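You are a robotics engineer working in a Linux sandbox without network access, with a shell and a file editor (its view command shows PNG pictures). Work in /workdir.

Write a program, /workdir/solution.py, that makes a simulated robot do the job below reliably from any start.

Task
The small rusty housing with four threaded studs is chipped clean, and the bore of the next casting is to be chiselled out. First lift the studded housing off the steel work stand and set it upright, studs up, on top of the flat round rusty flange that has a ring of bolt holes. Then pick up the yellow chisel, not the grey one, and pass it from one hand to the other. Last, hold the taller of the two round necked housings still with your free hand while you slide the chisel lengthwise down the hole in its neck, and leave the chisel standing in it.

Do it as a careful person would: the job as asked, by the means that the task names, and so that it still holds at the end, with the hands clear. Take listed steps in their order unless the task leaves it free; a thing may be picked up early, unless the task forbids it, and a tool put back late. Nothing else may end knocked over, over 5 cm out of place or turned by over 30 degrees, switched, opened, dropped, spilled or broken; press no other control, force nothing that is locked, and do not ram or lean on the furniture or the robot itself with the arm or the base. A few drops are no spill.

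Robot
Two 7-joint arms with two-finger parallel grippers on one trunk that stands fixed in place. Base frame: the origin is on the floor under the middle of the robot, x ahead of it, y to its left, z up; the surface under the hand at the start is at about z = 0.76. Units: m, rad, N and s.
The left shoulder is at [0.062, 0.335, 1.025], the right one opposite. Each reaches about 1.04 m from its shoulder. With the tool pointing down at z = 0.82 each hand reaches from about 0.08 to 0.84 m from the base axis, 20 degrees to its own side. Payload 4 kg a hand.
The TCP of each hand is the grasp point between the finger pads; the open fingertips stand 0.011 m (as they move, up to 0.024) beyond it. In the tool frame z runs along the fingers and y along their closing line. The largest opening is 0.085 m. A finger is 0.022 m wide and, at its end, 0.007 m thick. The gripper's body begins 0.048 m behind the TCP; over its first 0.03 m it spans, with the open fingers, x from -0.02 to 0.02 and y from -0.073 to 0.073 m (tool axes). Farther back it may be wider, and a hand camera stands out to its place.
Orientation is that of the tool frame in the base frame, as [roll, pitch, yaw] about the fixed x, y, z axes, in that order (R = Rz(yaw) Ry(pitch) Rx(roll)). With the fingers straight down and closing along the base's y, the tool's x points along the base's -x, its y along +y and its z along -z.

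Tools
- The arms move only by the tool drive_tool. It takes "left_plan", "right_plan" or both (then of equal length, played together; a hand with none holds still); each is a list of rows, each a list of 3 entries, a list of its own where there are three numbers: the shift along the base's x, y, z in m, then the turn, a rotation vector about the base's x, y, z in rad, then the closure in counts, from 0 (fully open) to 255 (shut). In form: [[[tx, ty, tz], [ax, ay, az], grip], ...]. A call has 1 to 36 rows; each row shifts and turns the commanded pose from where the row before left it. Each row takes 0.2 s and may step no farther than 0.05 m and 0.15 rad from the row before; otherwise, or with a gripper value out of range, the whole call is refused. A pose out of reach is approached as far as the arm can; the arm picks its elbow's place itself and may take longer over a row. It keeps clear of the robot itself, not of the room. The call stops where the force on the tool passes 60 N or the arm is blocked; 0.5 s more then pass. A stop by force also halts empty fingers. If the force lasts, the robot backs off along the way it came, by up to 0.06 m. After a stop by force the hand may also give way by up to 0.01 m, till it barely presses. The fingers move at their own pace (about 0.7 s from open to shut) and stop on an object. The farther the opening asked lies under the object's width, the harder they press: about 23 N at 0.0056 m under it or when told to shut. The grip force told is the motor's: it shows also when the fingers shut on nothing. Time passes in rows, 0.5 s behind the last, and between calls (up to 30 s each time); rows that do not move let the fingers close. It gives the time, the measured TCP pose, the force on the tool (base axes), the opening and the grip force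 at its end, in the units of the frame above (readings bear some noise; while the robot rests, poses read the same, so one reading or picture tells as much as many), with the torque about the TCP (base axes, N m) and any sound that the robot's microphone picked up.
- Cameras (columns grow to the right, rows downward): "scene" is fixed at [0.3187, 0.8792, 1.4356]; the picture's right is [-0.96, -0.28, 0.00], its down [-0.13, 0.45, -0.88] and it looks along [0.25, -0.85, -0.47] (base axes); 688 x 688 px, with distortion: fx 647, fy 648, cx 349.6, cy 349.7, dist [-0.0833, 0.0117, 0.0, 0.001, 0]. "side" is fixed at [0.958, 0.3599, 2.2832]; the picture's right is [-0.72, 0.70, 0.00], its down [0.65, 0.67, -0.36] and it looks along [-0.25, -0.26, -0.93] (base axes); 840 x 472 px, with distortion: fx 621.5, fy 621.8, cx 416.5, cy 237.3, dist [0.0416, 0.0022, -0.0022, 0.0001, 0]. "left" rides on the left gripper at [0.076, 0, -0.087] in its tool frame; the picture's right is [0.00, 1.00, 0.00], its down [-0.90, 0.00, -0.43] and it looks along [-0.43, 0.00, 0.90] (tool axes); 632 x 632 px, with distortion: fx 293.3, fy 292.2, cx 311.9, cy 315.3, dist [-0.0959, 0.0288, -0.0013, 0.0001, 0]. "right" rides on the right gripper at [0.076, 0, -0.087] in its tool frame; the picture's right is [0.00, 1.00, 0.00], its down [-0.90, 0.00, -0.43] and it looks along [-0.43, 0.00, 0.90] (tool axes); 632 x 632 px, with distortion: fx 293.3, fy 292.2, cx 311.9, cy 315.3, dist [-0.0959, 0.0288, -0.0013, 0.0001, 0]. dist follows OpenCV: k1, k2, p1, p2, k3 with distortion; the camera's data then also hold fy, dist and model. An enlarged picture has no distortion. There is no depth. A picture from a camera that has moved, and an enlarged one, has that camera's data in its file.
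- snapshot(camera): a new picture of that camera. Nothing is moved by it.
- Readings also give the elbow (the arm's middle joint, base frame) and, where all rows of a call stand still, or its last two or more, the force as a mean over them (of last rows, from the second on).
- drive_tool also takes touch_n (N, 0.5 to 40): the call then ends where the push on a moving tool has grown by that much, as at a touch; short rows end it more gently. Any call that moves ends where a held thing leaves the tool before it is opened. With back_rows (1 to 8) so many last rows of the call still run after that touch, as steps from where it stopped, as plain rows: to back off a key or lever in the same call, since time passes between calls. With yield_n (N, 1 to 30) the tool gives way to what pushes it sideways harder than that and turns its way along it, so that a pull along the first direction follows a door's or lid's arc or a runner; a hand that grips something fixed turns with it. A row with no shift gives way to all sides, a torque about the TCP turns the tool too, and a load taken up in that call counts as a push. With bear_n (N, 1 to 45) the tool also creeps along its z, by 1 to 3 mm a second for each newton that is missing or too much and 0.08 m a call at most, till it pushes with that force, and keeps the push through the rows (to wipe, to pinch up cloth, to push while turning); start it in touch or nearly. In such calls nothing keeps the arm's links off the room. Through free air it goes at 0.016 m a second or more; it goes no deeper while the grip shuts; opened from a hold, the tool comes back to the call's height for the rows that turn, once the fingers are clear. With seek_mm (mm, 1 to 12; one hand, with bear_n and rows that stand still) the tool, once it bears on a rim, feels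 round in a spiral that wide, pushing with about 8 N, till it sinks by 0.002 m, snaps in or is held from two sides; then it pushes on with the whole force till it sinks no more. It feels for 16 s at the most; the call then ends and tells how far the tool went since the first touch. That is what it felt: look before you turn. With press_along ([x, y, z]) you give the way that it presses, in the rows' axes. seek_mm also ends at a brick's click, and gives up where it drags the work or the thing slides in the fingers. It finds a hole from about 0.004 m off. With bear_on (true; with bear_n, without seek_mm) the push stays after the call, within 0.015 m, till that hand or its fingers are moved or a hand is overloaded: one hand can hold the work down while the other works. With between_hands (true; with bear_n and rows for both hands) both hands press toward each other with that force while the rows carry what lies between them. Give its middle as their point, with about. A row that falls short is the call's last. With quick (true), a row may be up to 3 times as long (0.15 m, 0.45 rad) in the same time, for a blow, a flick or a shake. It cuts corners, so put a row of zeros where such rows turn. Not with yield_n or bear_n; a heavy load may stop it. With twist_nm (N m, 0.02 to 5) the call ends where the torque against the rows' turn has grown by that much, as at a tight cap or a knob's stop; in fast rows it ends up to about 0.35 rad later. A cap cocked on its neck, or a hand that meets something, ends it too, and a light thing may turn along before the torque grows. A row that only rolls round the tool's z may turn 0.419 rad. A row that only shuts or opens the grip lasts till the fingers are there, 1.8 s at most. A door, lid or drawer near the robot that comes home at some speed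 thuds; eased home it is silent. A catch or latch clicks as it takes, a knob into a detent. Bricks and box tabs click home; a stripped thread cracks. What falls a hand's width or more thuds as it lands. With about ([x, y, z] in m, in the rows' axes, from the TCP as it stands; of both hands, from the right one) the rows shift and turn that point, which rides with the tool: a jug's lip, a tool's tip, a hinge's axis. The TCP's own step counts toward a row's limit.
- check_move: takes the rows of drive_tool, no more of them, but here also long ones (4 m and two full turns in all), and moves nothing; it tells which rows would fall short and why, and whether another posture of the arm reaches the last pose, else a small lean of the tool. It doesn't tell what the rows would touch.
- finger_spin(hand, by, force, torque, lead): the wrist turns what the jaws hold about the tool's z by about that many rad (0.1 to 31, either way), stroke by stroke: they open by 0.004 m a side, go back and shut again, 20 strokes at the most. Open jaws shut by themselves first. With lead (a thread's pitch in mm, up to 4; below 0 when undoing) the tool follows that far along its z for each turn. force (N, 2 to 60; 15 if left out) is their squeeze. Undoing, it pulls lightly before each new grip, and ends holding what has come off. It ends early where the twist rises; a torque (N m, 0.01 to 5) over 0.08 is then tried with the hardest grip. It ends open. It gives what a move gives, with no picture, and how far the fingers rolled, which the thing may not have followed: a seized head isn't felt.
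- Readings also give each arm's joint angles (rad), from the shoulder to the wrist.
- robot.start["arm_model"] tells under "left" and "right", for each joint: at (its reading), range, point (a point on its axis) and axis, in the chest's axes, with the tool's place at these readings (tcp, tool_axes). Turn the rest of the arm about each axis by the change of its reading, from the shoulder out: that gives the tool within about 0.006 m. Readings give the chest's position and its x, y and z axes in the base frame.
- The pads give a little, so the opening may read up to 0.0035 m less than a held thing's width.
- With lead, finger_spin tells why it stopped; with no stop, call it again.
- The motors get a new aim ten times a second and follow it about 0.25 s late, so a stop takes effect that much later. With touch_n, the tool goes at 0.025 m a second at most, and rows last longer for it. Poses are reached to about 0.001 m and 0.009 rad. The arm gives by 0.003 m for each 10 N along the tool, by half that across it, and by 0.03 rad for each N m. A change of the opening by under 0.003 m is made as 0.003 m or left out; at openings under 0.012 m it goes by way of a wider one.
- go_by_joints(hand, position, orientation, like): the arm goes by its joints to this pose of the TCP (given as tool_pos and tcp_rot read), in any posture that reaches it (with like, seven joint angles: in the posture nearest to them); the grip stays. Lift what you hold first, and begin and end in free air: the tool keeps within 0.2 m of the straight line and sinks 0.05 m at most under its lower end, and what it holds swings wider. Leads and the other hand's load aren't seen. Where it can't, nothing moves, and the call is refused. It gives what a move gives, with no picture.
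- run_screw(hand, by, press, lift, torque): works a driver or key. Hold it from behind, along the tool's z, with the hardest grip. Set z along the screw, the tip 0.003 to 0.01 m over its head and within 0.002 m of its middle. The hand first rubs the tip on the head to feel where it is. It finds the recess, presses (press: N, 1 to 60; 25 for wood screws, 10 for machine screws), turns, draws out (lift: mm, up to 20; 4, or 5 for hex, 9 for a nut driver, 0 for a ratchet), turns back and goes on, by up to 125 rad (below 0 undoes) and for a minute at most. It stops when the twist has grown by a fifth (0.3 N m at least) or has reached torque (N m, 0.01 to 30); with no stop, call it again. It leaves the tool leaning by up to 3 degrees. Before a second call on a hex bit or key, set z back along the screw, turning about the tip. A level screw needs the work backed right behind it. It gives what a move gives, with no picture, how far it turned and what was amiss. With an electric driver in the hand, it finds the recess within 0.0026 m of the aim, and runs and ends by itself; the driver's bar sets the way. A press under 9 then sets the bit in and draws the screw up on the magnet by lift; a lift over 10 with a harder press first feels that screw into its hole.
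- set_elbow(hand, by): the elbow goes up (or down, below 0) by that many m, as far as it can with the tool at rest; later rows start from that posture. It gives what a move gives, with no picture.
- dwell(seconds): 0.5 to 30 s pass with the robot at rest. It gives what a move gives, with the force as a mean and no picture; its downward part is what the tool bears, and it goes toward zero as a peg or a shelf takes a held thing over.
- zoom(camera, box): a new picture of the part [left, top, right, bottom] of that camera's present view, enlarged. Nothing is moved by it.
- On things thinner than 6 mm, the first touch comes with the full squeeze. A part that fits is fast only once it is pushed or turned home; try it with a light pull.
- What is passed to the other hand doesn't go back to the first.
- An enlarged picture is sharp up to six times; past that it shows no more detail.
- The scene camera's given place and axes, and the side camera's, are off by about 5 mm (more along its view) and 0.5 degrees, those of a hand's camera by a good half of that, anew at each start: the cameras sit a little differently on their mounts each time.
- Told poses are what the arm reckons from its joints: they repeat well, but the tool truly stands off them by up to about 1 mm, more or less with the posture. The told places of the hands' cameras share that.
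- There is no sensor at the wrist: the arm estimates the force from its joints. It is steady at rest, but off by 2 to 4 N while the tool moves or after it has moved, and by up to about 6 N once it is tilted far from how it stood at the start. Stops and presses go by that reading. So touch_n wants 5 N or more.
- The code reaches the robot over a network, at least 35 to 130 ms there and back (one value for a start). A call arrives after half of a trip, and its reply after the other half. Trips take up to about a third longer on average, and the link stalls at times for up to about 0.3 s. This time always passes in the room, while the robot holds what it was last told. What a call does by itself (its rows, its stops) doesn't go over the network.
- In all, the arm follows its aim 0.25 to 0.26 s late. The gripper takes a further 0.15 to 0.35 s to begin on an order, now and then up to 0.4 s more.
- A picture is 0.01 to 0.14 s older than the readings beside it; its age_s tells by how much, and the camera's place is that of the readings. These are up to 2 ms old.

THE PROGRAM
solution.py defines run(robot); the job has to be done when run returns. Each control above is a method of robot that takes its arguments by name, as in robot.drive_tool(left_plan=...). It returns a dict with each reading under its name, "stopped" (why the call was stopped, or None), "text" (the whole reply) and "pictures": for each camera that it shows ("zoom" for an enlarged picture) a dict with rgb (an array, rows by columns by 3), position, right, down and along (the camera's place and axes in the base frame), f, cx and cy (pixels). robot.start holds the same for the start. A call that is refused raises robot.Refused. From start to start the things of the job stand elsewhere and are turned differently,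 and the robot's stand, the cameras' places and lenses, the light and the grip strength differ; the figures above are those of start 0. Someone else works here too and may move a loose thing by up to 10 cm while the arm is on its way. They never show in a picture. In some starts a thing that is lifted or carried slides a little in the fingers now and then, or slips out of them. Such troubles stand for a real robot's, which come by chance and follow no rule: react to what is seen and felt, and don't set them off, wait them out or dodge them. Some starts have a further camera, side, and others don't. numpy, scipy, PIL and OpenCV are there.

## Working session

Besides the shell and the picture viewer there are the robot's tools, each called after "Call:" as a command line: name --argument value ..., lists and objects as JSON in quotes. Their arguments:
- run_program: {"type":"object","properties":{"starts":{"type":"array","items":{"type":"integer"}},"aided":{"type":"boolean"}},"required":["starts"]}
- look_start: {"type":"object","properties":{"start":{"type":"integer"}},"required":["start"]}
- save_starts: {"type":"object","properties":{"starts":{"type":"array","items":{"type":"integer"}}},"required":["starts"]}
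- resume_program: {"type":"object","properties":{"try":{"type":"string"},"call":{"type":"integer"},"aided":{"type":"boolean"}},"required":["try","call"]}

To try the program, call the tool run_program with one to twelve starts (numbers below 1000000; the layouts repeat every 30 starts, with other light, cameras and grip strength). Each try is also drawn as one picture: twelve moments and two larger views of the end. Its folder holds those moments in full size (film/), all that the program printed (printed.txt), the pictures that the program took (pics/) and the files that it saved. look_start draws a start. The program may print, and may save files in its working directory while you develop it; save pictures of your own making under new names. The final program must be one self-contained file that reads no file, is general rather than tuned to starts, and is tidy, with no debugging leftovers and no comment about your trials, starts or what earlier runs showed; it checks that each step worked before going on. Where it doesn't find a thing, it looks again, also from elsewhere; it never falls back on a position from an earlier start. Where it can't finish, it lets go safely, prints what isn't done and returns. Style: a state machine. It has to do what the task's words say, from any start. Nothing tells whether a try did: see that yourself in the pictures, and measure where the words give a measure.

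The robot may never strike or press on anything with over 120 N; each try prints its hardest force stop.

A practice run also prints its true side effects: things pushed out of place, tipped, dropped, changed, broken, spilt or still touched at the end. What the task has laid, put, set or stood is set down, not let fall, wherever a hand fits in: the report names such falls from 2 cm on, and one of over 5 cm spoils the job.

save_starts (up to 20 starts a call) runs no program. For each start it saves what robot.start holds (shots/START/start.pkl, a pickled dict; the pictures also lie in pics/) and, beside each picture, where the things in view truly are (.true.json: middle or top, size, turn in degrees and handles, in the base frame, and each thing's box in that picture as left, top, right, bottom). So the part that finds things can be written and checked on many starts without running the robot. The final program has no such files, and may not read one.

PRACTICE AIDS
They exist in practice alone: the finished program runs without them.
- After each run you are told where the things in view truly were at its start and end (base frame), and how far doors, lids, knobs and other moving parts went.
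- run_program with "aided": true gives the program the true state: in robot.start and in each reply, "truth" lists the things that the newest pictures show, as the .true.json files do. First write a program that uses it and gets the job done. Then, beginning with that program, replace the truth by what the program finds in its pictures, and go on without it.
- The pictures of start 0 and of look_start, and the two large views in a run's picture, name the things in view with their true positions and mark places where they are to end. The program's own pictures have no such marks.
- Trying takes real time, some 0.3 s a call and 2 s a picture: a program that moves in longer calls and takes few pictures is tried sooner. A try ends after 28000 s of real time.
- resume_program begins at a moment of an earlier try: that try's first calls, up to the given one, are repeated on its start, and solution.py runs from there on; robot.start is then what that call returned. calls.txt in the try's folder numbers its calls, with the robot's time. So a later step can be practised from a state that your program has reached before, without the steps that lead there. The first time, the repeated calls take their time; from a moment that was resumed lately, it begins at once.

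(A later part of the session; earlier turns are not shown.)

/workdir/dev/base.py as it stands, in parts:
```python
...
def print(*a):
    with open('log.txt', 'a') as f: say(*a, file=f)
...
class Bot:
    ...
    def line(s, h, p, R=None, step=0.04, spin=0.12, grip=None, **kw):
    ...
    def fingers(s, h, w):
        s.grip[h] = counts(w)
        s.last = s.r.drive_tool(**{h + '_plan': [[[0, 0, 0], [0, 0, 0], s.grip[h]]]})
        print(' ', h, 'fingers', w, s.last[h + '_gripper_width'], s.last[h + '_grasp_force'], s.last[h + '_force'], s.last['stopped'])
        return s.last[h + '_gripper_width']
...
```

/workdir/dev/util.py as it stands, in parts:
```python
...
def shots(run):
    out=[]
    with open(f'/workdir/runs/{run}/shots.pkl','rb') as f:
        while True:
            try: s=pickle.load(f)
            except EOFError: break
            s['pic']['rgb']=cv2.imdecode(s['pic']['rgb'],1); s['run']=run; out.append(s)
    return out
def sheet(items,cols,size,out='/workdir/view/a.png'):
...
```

View /workdir/view/a.png

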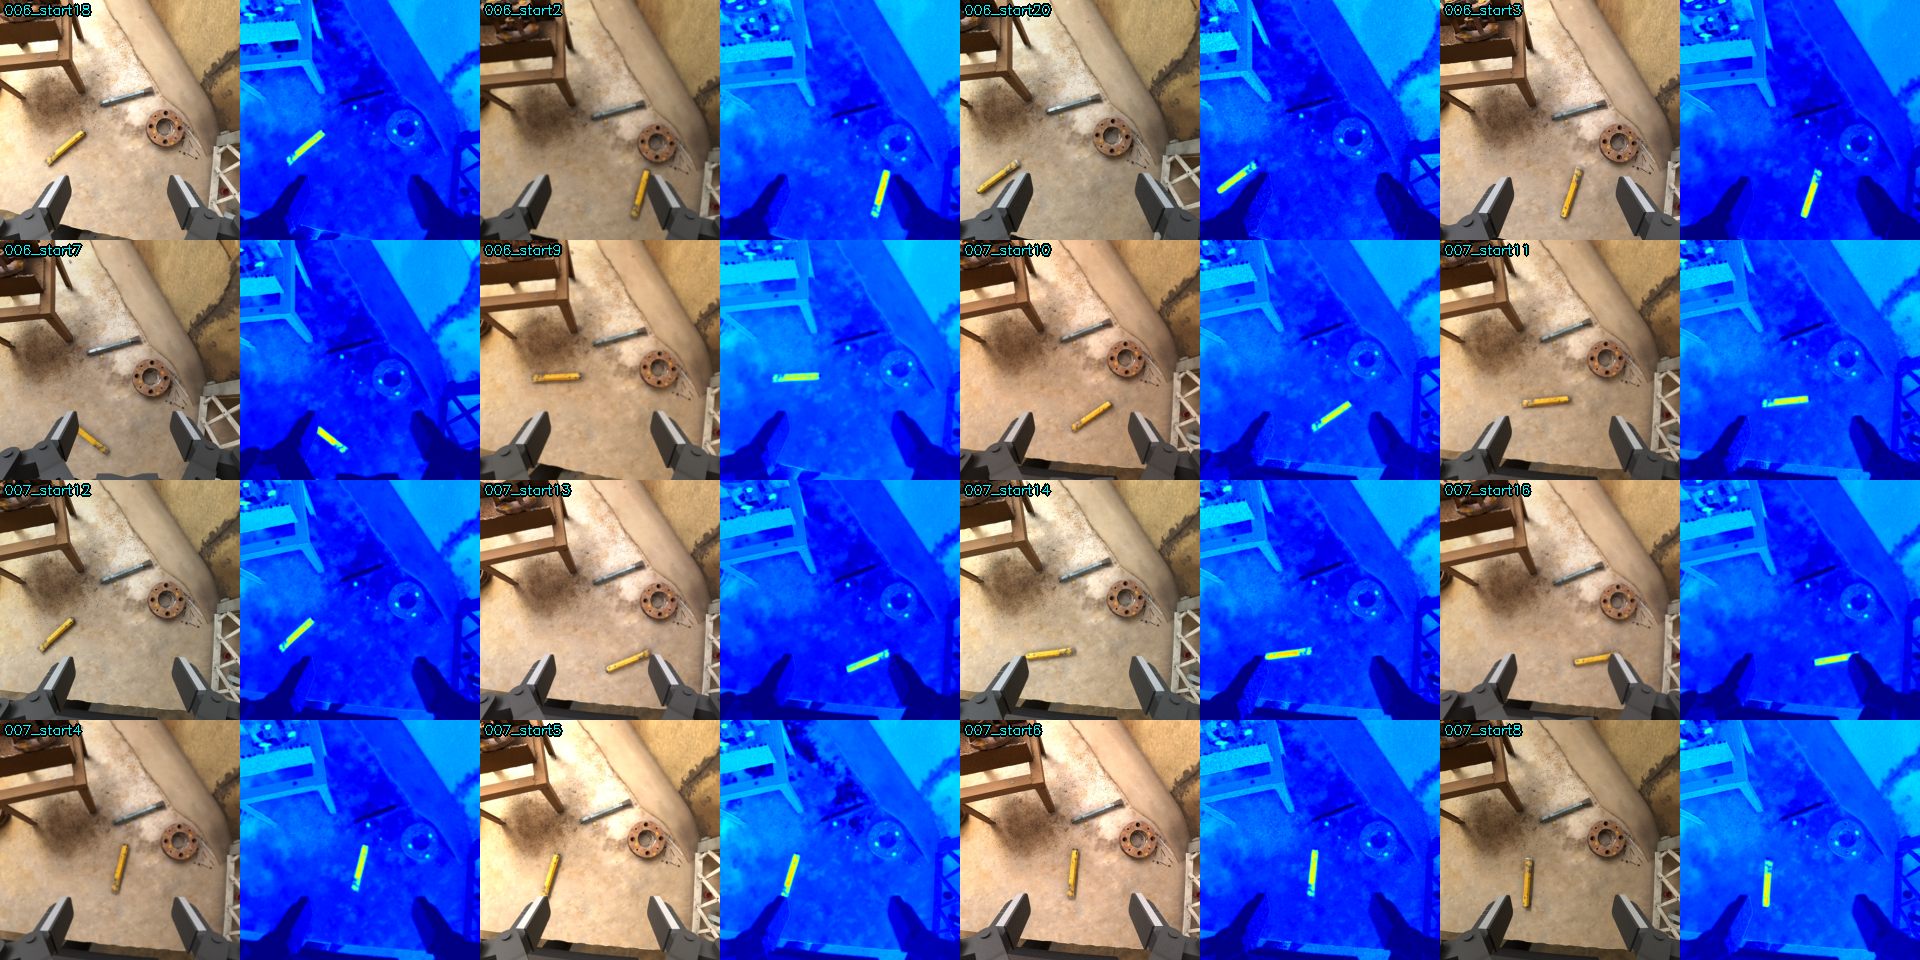

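```bash
mkdir -p /workdir/src && cd /workdir && cat > src/a_geometry.py <<'E'
"""Set the studded housing on the flange, pass the yellow chisel from hand to hand and
stand it in the bore of the taller necked housing while the free hand holds that still."""
from collections import Counter, namedtuple

import cv2
import numpy as np
from scipy.spatial.transform import Rotation

rad = np.radians
X, Y, UP = np.eye(3)
TABLE = 0.76

# The gripper, in its tool frame.
FULL_OPENING = 0.085
WRIST_BACK = 0.31
CAMERA_AT = np.array([0.076, 0.0, -0.087])
CAMERA_DIP = 0.444

# The sizes of the things.
RING_RADIUS, RING_BORE, RING_THICKNESS = 0.053, 0.028, 0.008
HOUSING_HEIGHT = 0.054          # from its foot to the face that carries the studs
FLANGE_RADIUS, FLANGE_BORE, FLANGE_HEIGHT = 0.071, 0.036, 0.030
NECK_RADIUS, NECK_BORE, CASTING_RADIUS = 0.032, 0.020, 0.068
CHISEL_LENGTH, CHISEL_WIDTH = 0.196, 0.022


# ---------------------------------------------------------------- geometry

def unit(v):
    v = np.asarray(v, float)
    return v / np.linalg.norm(v)


def length(v):
    return float(np.linalg.norm(v))


def wrap(angle):
    return (angle + np.pi) % (2 * np.pi) - np.pi


def azimuth(v):
    return float(np.arctan2(v[1], v[0]))


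def heading(az):
    return np.array([np.cos(az), np.sin(az), 0.0])


def at_height(point, z):
    return np.array([point[0], point[1], z])


def angle_between(a, b):
    return float(np.arccos(np.clip(unit(a) @ unit(b), -1, 1)))


def turn(rotation_vector):
    return Rotation.from_rotvec(rotation_vector).as_matrix()


def turn_between(before, after):
    return Rotation.from_matrix(after @ before.T).as_rotvec()


def turn_onto(a, b):
    """The shortest turn that takes direction a to direction b."""
    return turn(unit(np.cross(a, b) + 1e-12) * angle_between(a, b))


def axes(z, y):
    """The frame with this z axis whose y axis lies nearest to y."""
    z = unit(z)
    y = unit(y - z * (y @ z))
    return np.column_stack([np.cross(y, z), y, z])


def aim(az, dip, roll=0.0):
    """The tool pointing towards az and dip under the level; without roll its camera is on top."""
    return turn(UP * az) @ turn(Y * dip) @ axes(X, -Y) @ turn(UP * roll)


def view_pose(eye, target, az):
    """The tool pose that puts its camera at eye, with target a little above the fingers."""
    sight = np.asarray(target) - eye
    R = aim(az, np.arctan2(-sight[2], sight @ heading(az)) - CAMERA_DIP)
    return eye - R @ CAMERA_AT, R


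def grid(*ranges):
    return np.stack(np.meshgrid(*ranges, indexing="ij"), -1).reshape(-1, len(ranges))

E
cat > src/b_vision.py <<'E'

# ---------------------------------------------------------------- pictures

EDGE, YELLOW, RUST, GREY, DARK = range(5)


def gripper_hulls(p, R, opening):
    """Convex parts, as corner points, that together cover a gripper."""
    def slab(half_x, y0, y1, z):
        return grid([-half_x, half_x], [y0, y1], [z])

    half = opening / 2
    tip = 0.026 - 0.013 * (opening / FULL_OPENING) ** 2
    parts = [np.vstack([slab(0.022, -0.04, 0.04, -0.062), slab(0.04, -0.04, 0.04, -0.082)])]
    for side in (-1, 1):
        pad = slab(0.012, side * (half - 0.001), side * (half + 0.009), tip - 0.036)
        parts.append(np.vstack([pad, pad + 0.036 * UP]))
        parts.append(np.vstack([slab(0.02, side * (half - 0.002), side * (half + 0.028), tip - 0.044),
                                slab(0.021, side * 0.004, side * 0.075, -0.075), pad]))
    return [p + part @ R.T for part in parts]


class View:
    """A picture freed of distortion, as maps of edges and colours; the grippers are blanked out."""

    def __init__(self, picture, hulls=()):
        self.eye = np.array(picture["position"], float)
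        self.axes = np.array([picture["right"], picture["down"], picture["along"]], float)
        self.f = float(picture["f"])
        self.middle = np.array([picture["cx"], picture["cy"]], np.float32)
        rgb = np.ascontiguousarray(picture["rgb"])
        if picture.get("dist") is not None:
            ideal = np.array([[self.f, 0, self.middle[0]], [0, self.f, self.middle[1]], [0, 0, 1]])
            real = ideal.copy()
            real[1, 1] = picture.get("fy", self.f)
            rgb = cv2.undistort(rgb, real, np.array(picture["dist"], float), None, ideal)
        self.rgb = rgb
        clear = np.ones(rgb.shape[:2], np.uint8)
        for hull in hulls:
            seen = (hull - self.eye) @ self.axes.T
            if seen[:, 2].min() > 0.005:
                cv2.fillConvexPoly(clear, cv2.convexHull(self.pixels(seen).astype(np.int32)), 0)
        self.clear = clear.astype(np.float32)
        self.sharp = self.measure(rgb) * self.clear[..., None]
        self.blurred = {}

    @staticmethod
    def measure(rgb):
        """Per pixel: the edge direction as a doubled angle, and how yellow, rusty, grey and dark it is."""
        def ramp(value, low, high):
            return np.clip((value - low) / (high - low), 0, 1)

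        colour = cv2.GaussianBlur(rgb.astype(np.float32), (0, 0), 0.9)
        du, dv = (cv2.Sobel(np.sqrt(colour + 10), -1, *order, scale=1 / 8) for order in ((1, 0), (0, 1)))
        uu, vv, uv = (du * du).mean(-1), (dv * dv).mean(-1), (du * dv).mean(-1)
        strength = uu + vv + 0.06
        red, green, blue = cv2.split(colour)
        top = colour.max(-1)
        yellow = ramp((green - blue) / (top + 15), 0.34, 0.50)
        rust = ramp((red - green) / (top + 10), 0.14, 0.26) * (1 - yellow)
        grey = ramp((top - colour.min(-1)) / (top + 10), 0.40, 0.22)
        dark = ramp(top / np.percentile(top, 90), 0.45, 0.20)
        return np.dstack([(vv - uu) / strength, -2 * uv / strength, yellow, rust, grey, dark])

    def pixels(self, seen):
        return seen[..., :2] / np.maximum(seen[..., 2:], 1e-3) * self.f + self.middle

    def read(self, image, seen):
        """The values of a map at a two-dimensional array of points given in the camera's axes."""
        where = np.clip(self.pixels(seen), -9, 9999).astype(np.float32)
        return cv2.remap(image, where, None, cv2.INTER_LINEAR)

    def maps(self, blur, near):
        """The maps, smeared by about blur metres for a thing at near."""
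        octave = int(np.clip(round(np.log2(self.f * blur / length(near - self.eye))), -1, 5))
        if octave not in self.blurred:
            self.blurred[octave] = cv2.GaussianBlur(self.sharp, (0, 0), 2.0 ** octave)
        return self.blurred[octave]

    def colour(self, channel, points, blur):
        """How much of a colour lies at each point, and whether this view shows the point at all."""
        seen = (points - self.eye) @ self.axes.T
        image = np.dstack([self.maps(blur, points.mean(0))[..., channel + 1], self.clear])
        parts = np.array_split(seen, len(seen) // 30000 + 1)
        return np.vstack([self.read(image, part[None])[0] for part in parts]).T


# ---------------------------------------------------------------- models

Found = namedtuple("Found", "at R score")


class Model:
    """Samples on a thing's outline and faces, each with the edge or colour expected there.

    A sample has a place, the direction of its edge, a sideways offset as seen from the camera
    (the outline of a rod), a facing (it is hidden when that points away) and a weight.
    """

    def __init__(self, *groups):
        table = np.vstack(groups).astype(np.float32)
        self.place, self.along, self.facing = table[:, 0:3], table[:, 3:6], table[:, 6:9]
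        self.offset = table[:, 9]
        self.weight = np.eye(5, dtype=np.float32)[table[:, 10].astype(int)] * table[:, 11:12]

    def score(self, view, at, R, blur):
        """How well each of many poses agrees with the view."""
        image = view.maps(blur, at.mean(0))
        total = []
        for first in range(0, len(at), 2000):
            frame = (view.axes @ R[first:first + 2000]).transpose(0, 2, 1).astype(np.float32)
            shift = ((at[first:first + 2000] - view.eye) @ view.axes.T).astype(np.float32)
            seen, along = self.place @ frame + shift[:, None], self.along @ frame
            side = np.cross(along, seen)
            values = view.read(image, seen + side * (self.offset / np.sqrt((side * side).sum(-1) + 1e-12))[..., None])
            du, dv = side[..., 1], -side[..., 0]
            values[..., 1] = (values[..., 0] * (du * du - dv * dv) + values[..., 1] * 2 * du * dv) / (du * du + dv * dv + 1e-12)
            shown = ((self.facing @ frame) * seen).sum(-1) <= 0
            total.append(((values[..., 1:] * self.weight).sum(-1) * shown).sum(-1))
        return np.concatenate(total)


def samples(place, along, facing, offset, channel, weight):
    columns = [place, along, facing, np.reshape(offset, (-1, 1)), [channel], [weight / len(place)]]
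    return np.hstack([np.broadcast_to(c, (len(place), np.shape(c)[-1])) for c in columns])


def circle(radius, z, channel, weight, count=24, facing=0, middle=(0, 0)):
    out = np.array([heading(a) for a in np.arange(count) * 2 * np.pi / count])
    return samples(out * radius + [*middle, z], np.cross(UP, out), out * facing, 0.0, channel, weight)


def rod(heights, offsets, channel, weight, middle=(0, 0)):
    table = grid([middle[0]], [middle[1]], heights, offsets)
    return samples(table[:, :3], UP, np.zeros(3), table[:, 3], channel, weight)


def agreement(model, views, at, R, blur):
    return sum(model.score(view, at, R, blur) for view in views)


def refine(model, views, at, R, freedom, blurs):
    """Climb to the best pose nearby. The rows of freedom are the likely steps, as shift and turn."""
    random = np.random.default_rng(0)
    count = len(freedom)
    mean, spread = np.zeros(count), np.eye(count)
    for blur in blurs:
        spread = spread + np.eye(count) * (0.5 * blur / blurs[0]) ** 2
        for _ in range(4):
            trials = random.multivariate_normal(mean, spread, 50 * count)
            steps = trials @ freedom
            scores = agreement(model, views, at + steps[:, :3], turn(steps[:, 3:]) @ R, blur)
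            best = trials[np.argsort(-scores)[:6 * count]]
            spread = 0.3 * spread + 0.7 * (best - mean).T @ (best - mean) / len(best)
            mean = best.mean(0)
    step = mean @ freedom
    at, R = at + step[:3], turn(step[3:]) @ R
    return Found(at, R, float(agreement(model, views, at[None], R[None], blurs[-1])[0]))


def freedom(shifts, shift, turns=(), angle=0.0):
    none = np.zeros(3)
    return np.array([np.r_[shift * v, none] for v in shifts] + [np.r_[none, angle * v] for v in turns])
E
cat > dev/vt.py <<'E'
import sys; sys.path.insert(0,'/workdir/dev')
from util import shots, sheet, os, glob, pickle, json
import time
exec(open('/workdir/src/a_geometry.py').read()+open('/workdir/src/b_vision.py').read()+(open('/workdir/src/c_things.py').read() if os.path.exists('/workdir/src/c_things.py') else ''))
def pose_of(s,h):
    r=s['read']; return np.array(r[h+'_tool_pos']),Rotation.from_euler('xyz',r[h+'_tcp_rot']).as_matrix(),r[h+'_gripper_width']
def mk(s):
    return View(s['pic'],[x for h in ('left','right') for x in gripper_hulls(*pose_of(s,h))])
def pick(S,tag,cam=None,k=0):
    L=[s for s in S if s['tag']==tag and (cam is None or s['cam']==cam)]; return L[k] if L else None
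def true(s,key): return [t for n,t in s['truth'].items() if key in n and 'centre' in t][0]
COL=[(0,255,0),(255,0,255),(255,0,0),(0,255,255),(0,0,255)]
def draw(view,model,at,R,im=None,only=None):
    im=view.rgb.copy() if im is None else im
    F=(view.axes@R).T; seen=model.place@F+view.axes@(at-view.eye); side=np.cross(model.along@F,seen)
    shown=((model.facing@F)*seen).sum(-1)<=0
    seen=seen+side*(model.offset/np.linalg.norm(side,axis=1))[:,None]
    for uv,w,ok in zip(view.pixels(seen),model.weight,shown):
        c=int(np.abs(w).argmax())
        if ok and (only is None or c in only) and np.abs(uv).max()<5000: cv2.circle(im,tuple(int(round(x*16)) for x in uv),24,COL[c] if w[c]>0 or c==0 else (255,255,255),-1,cv2.LINE_AA,4)
    return im
def crop(view,im,P,r):
    seen=view.axes@(P-view.eye); u,v=view.pixels(seen); h=view.f*r/seen[2]
    return cv2.warpAffine(im,np.array([[250/h,0,250-u*250/h],[0,250/h,250-v*250/h]]),(500,500))
RUNS=sorted(r for r in os.listdir('/workdir/runs') if os.path.exists(f'/workdir/runs/{r}/shots.pkl'))
E
cat > /tmp/v.py <<'E'
import sys; sys.path.insert(0,'/workdir/dev')
from vt import *
S=shots('007_start5'); it=[]
for tag,cam in (('survey','left'),('stand_z2',None),('chisel_at',None),('passed',None),('neck',None)):
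    t=time.time(); v=mk(pick(S,tag,cam)); print(time.time()-t)
    it.append((tag,(v.rgb*(0.4+0.6*v.clear[...,None])).astype(np.uint8)))
    m=v.sharp; e=np.hypot(m[...,0],m[...,1]); a=(np.arctan2(m[...,1],m[...,0])+np.pi)/(2*np.pi)*179
    it.append(('edge',cv2.cvtColor(np.dstack([a,np.full_like(a,255),e*255]).astype(np.uint8),cv2.COLOR_HSV2RGB)))
    it.append(('rust,yellow',(np.dstack([m[...,3]+m[...,2],m[...,2],0*e]).clip(0,1)*255).astype(np.uint8)))
    it.append(('grey,dark',(np.dstack([m[...,5],m[...,4],m[...,4]])*255).astype(np.uint8)))
sheet(it,4,380)
E
python3 /tmp/v.py
```

```text
0.07181406021118164
0.0617678165435791
0.05747556686401367
0.06528449058532715
0.05653500556945801
```

View /workdir/view/a.png

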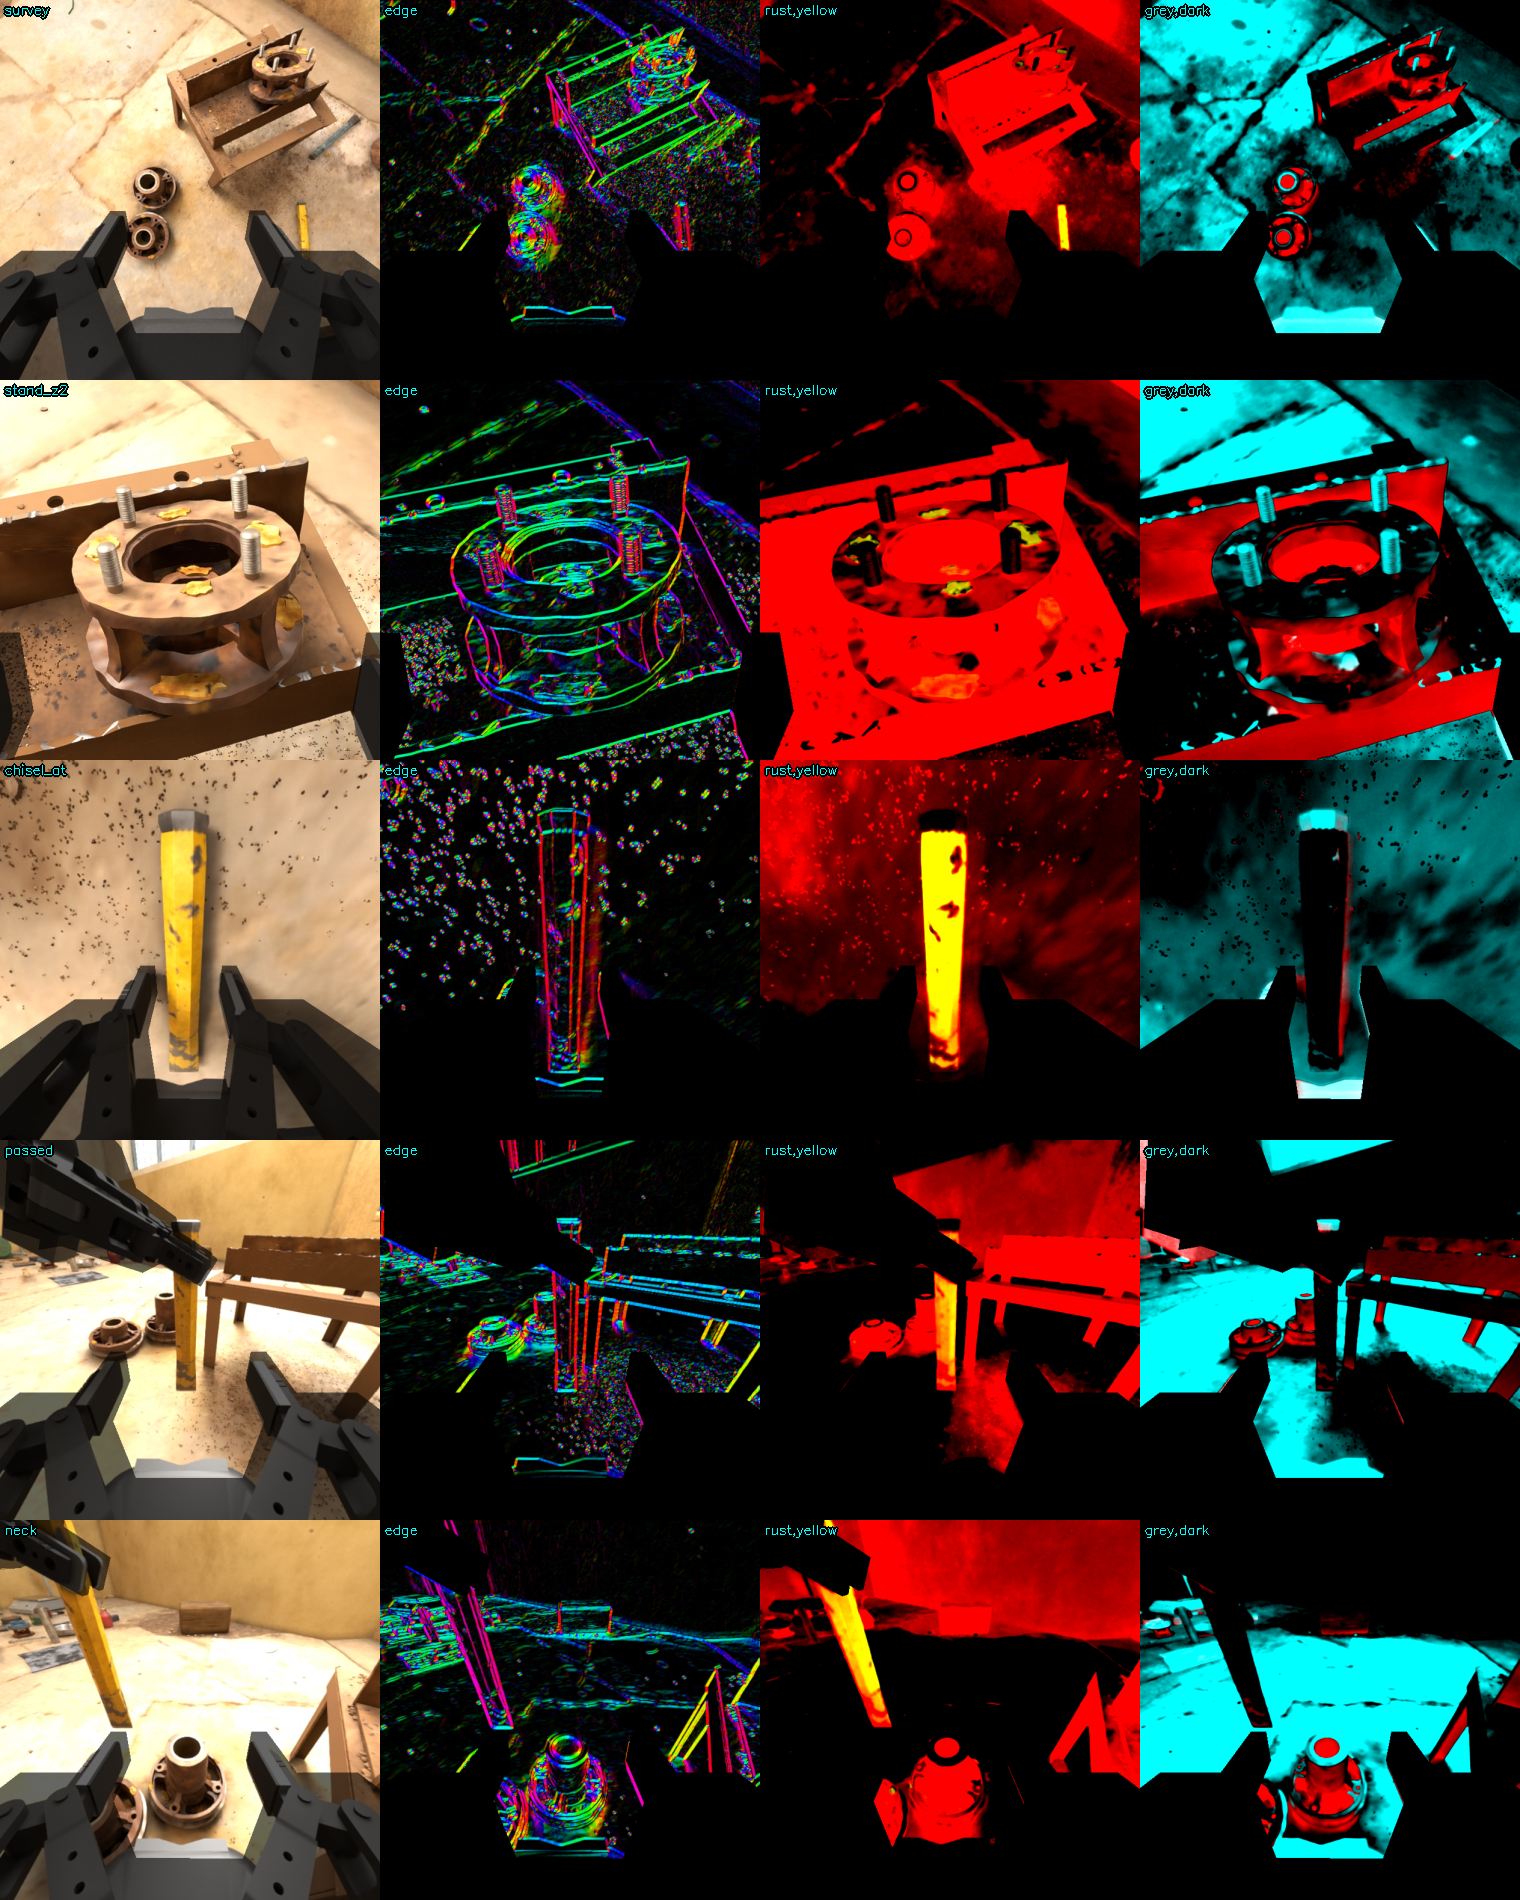

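```bash
cd /workdir && python3 - <<'E'
s=open('src/b_vision.py').read()
s=s.replace("slab(0.022, -0.04, 0.04, -0.062), slab(0.04, -0.04, 0.04, -0.082)","slab(0.021, -0.04, 0.04, -0.052), slab(0.04, -0.04, 0.04, -0.082)")
s=s.replace("slab(0.02, side * (half - 0.002), side * (half + 0.028), tip - 0.044)","slab(0.016, side * (half - 0.001), side * (half + 0.02), tip - 0.044)")
s=s.replace("side * (half + 0.009), tip - 0.036)","side * (half + 0.011), tip - 0.036)")
open('src/b_vision.py','w').write(s)
E
cat > /tmp/v.py <<'E'
import sys; sys.path.insert(0,'/workdir/dev')
from vt import *
# rectified views at known planes
def rect(v,O,u,w,r,n=600):
    g=np.linspace(-r,r,n); P=O+g[None,:,None]*u+g[:,None,None]*w
    im=v.read(v.rgb,(P-v.eye)@v.axes.T)
    for k in np.arange(-r,r+1e-9,0.01):
        i=int(round((k+r)/(2*r)*(n-1))); cv2.line(im,(i,n//2-4),(i,n//2+4),(0,255,0),1); cv2.line(im,(n//2-4,i),(n//2+4,i),(0,255,0),1)
    return im
n = unit([0.4116, 0.1083, 0.9049]); ex = unit([0.9102, 0.0009, -0.4141]); ey=np.cross(n,ex)
it=[]
S=shots('007_start5')
for tag in ('stand_z','stand_z2'):
    s=pick(S,tag); H=np.array(true(s,'studded')['centre']); it.append((tag,rect(mk(s),H+0.017*n,-ey,-ex,0.08)))
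s=pick(S,'placed'); H=np.array(true(s,'studded')['centre']); it.append(('placed',rect(mk(s),H+0.017*UP,-Y,-X,0.08)))
s=pick(S,'survey','right'); H=np.array(true(s,'flange')['centre']); it.append(('flange',rect(mk(s),H+0.015*UP,-Y,-X,0.08)))
s=pick(S,'neck2'); H=np.array(true(s,'tall bearing')['centre']); it.append(('neck',rect(mk(s),at_height(H,0.878),-Y,-X,0.05)))
s=pick(S,'survey','left'); it.append(('neck',rect(mk(s),at_height(H,0.878),-Y,-X,0.08)))
sheet(it,3,600)
print(true(s,'tall bearing'),true(s,'flange'),true(s,'studded'),true(s,'yellow'),list(s['truth']))
E
python3 /tmp/v.py
```

```text
{'name': 'tall bearing housing', 'centre': [0.744, 0.363, 0.819], 'size': [0.137, 0.137, 0.118], 'yaw': -65.0, 'tilt': 0, 'foot_top_z': [0.76, 0.878]} {'name': 'adapter flange', 'centre': [0.693, -0.411, 0.775], 'size': [0.142, 0.142, 0.03], 'yaw': -82.0, 'tilt': 0, 'foot_top_z': [0.76, 0.79]} {'name': 'studded suction housing', 'centre': [0.873, 0.053, 1.022], 'size': [0.11, 0.11, 0.074], 'yaw': -87.0, 'tilt': 25, 'foot_top_z': [0.961, 1.084]} {'name': 'yellow cold chisel', 'centre': [0.512, -0.052, 0.771], 'size': [0.196, 0.027, 0.022], 'yaw': 168.0, 'tilt': 0, 'foot_top_z': [0.759, 0.782]} ['studded suction housing', 'adapter flange', 'yellow cold chisel', 'tall bearing housing', 'tall housing bush', 'scale flake', 'steel work stand', 'short bearing housing']
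```

View /workdir/view/a.png

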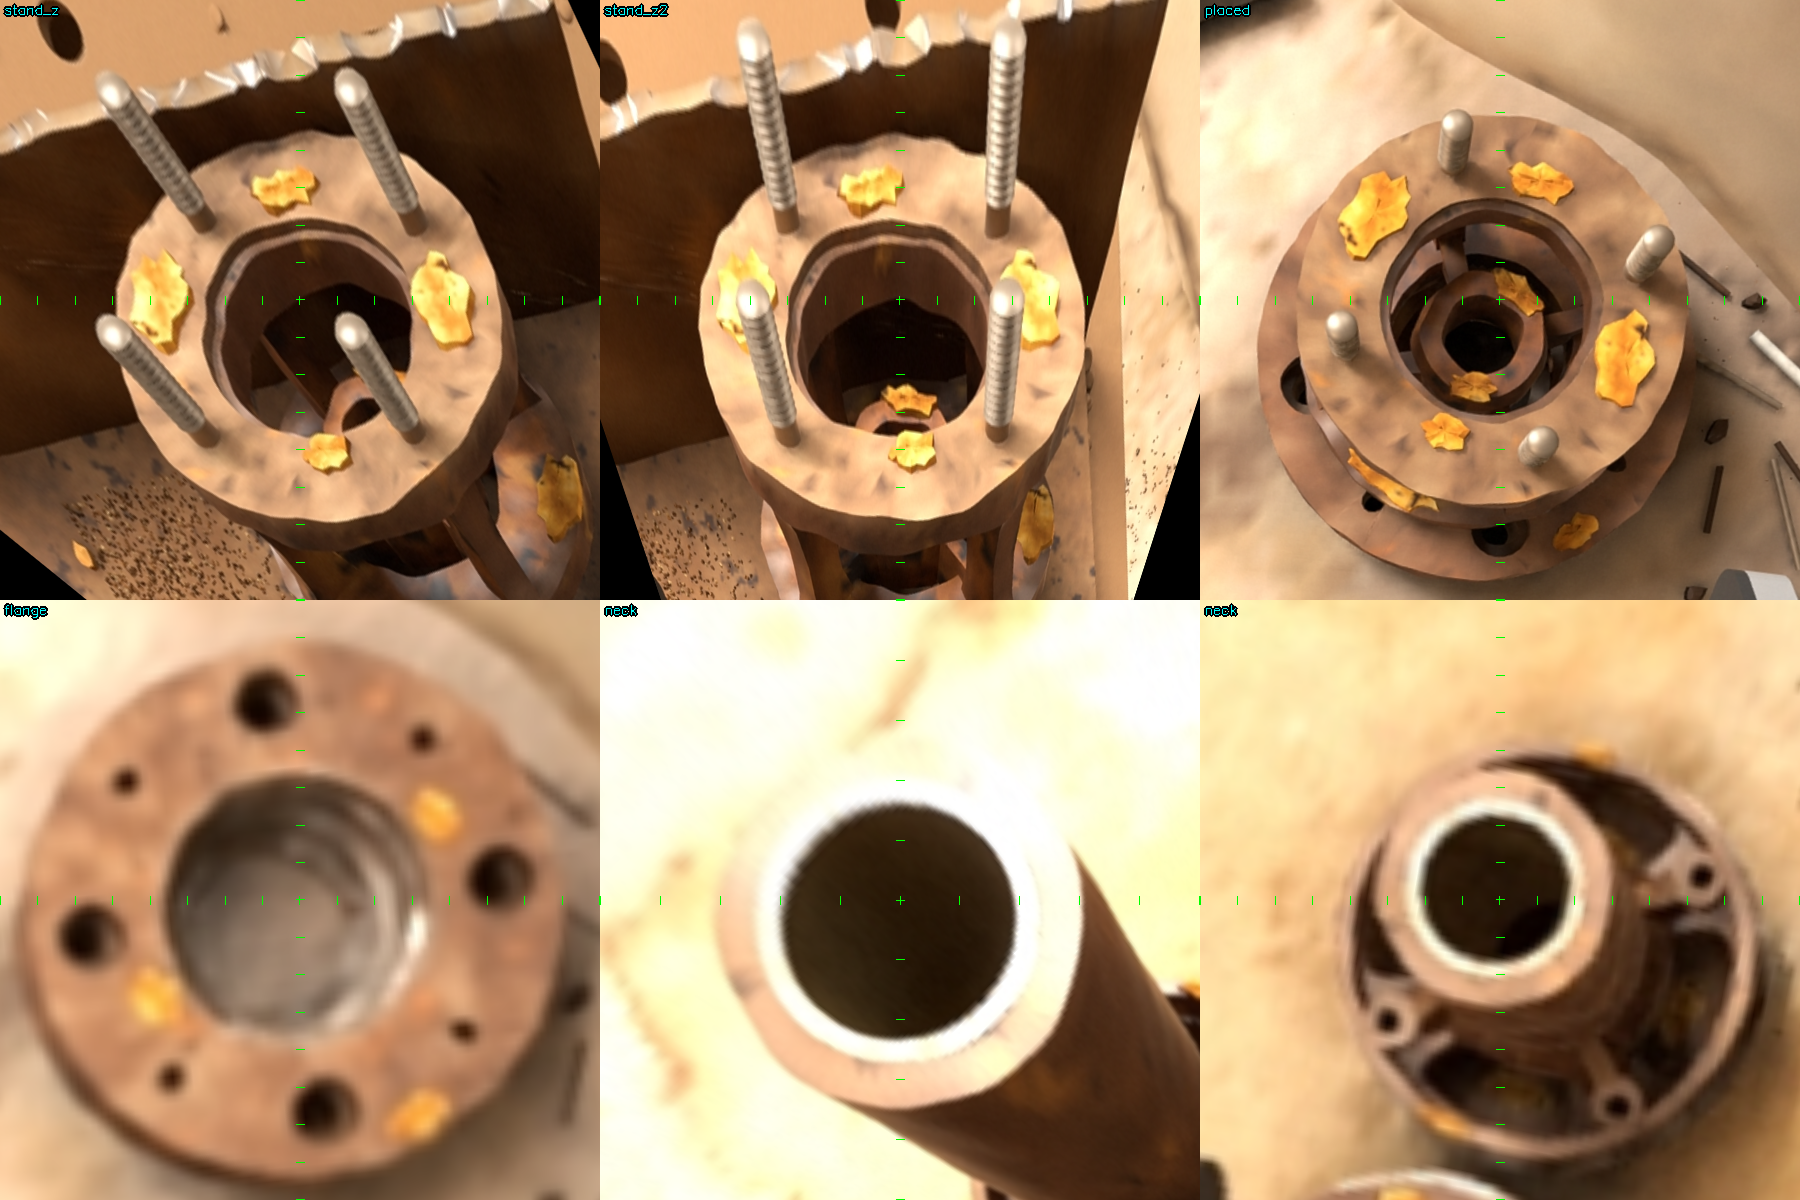

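```bash
cd /workdir && cat > /tmp/v.py <<'E'
import sys; sys.path.insert(0,'/workdir/dev')
from vt import *
rows=[]
def strip(v,C,d):
    w=unit(np.cross(d,C-v.eye)); g=np.arange(-0.12,0.12,0.0004); h=np.arange(-0.02,0.02,0.0004)
    P=C+g[None,:,None]*d+h[:,None,None]*w; seen=(P-v.eye)@v.axes.T
    im=v.read(v.rgb,seen); y=(v.read(v.sharp,seen)[...,2]*255).astype(np.uint8)
    out=np.hstack([im,np.dstack([y]*3)])
    for k in range(0,1200,25): cv2.line(out,(k,0),(k,6 if k%300 else 20),(0,255,0),1)
    return out
for r in ['007_start5','007_start8','007_start10','006_start2']:
    S=shots(r)
    for tag,cam in (('chisel',None),('chisel_pre',None),('offer','left'),('passed',None)):
        s=pick(S,tag,cam)
        if s is None: continue
        t=true(s,'yellow'); d=heading(rad(t['yaw'])) if tag[0]=='c' else -UP
        rows.append(strip(mk(s),np.array(t['centre']),d))
cv2.imwrite('view/a.png',np.vstack(rows)[:,:,::-1])
E
python3 /tmp/v.py
```

```text
(no output)
```

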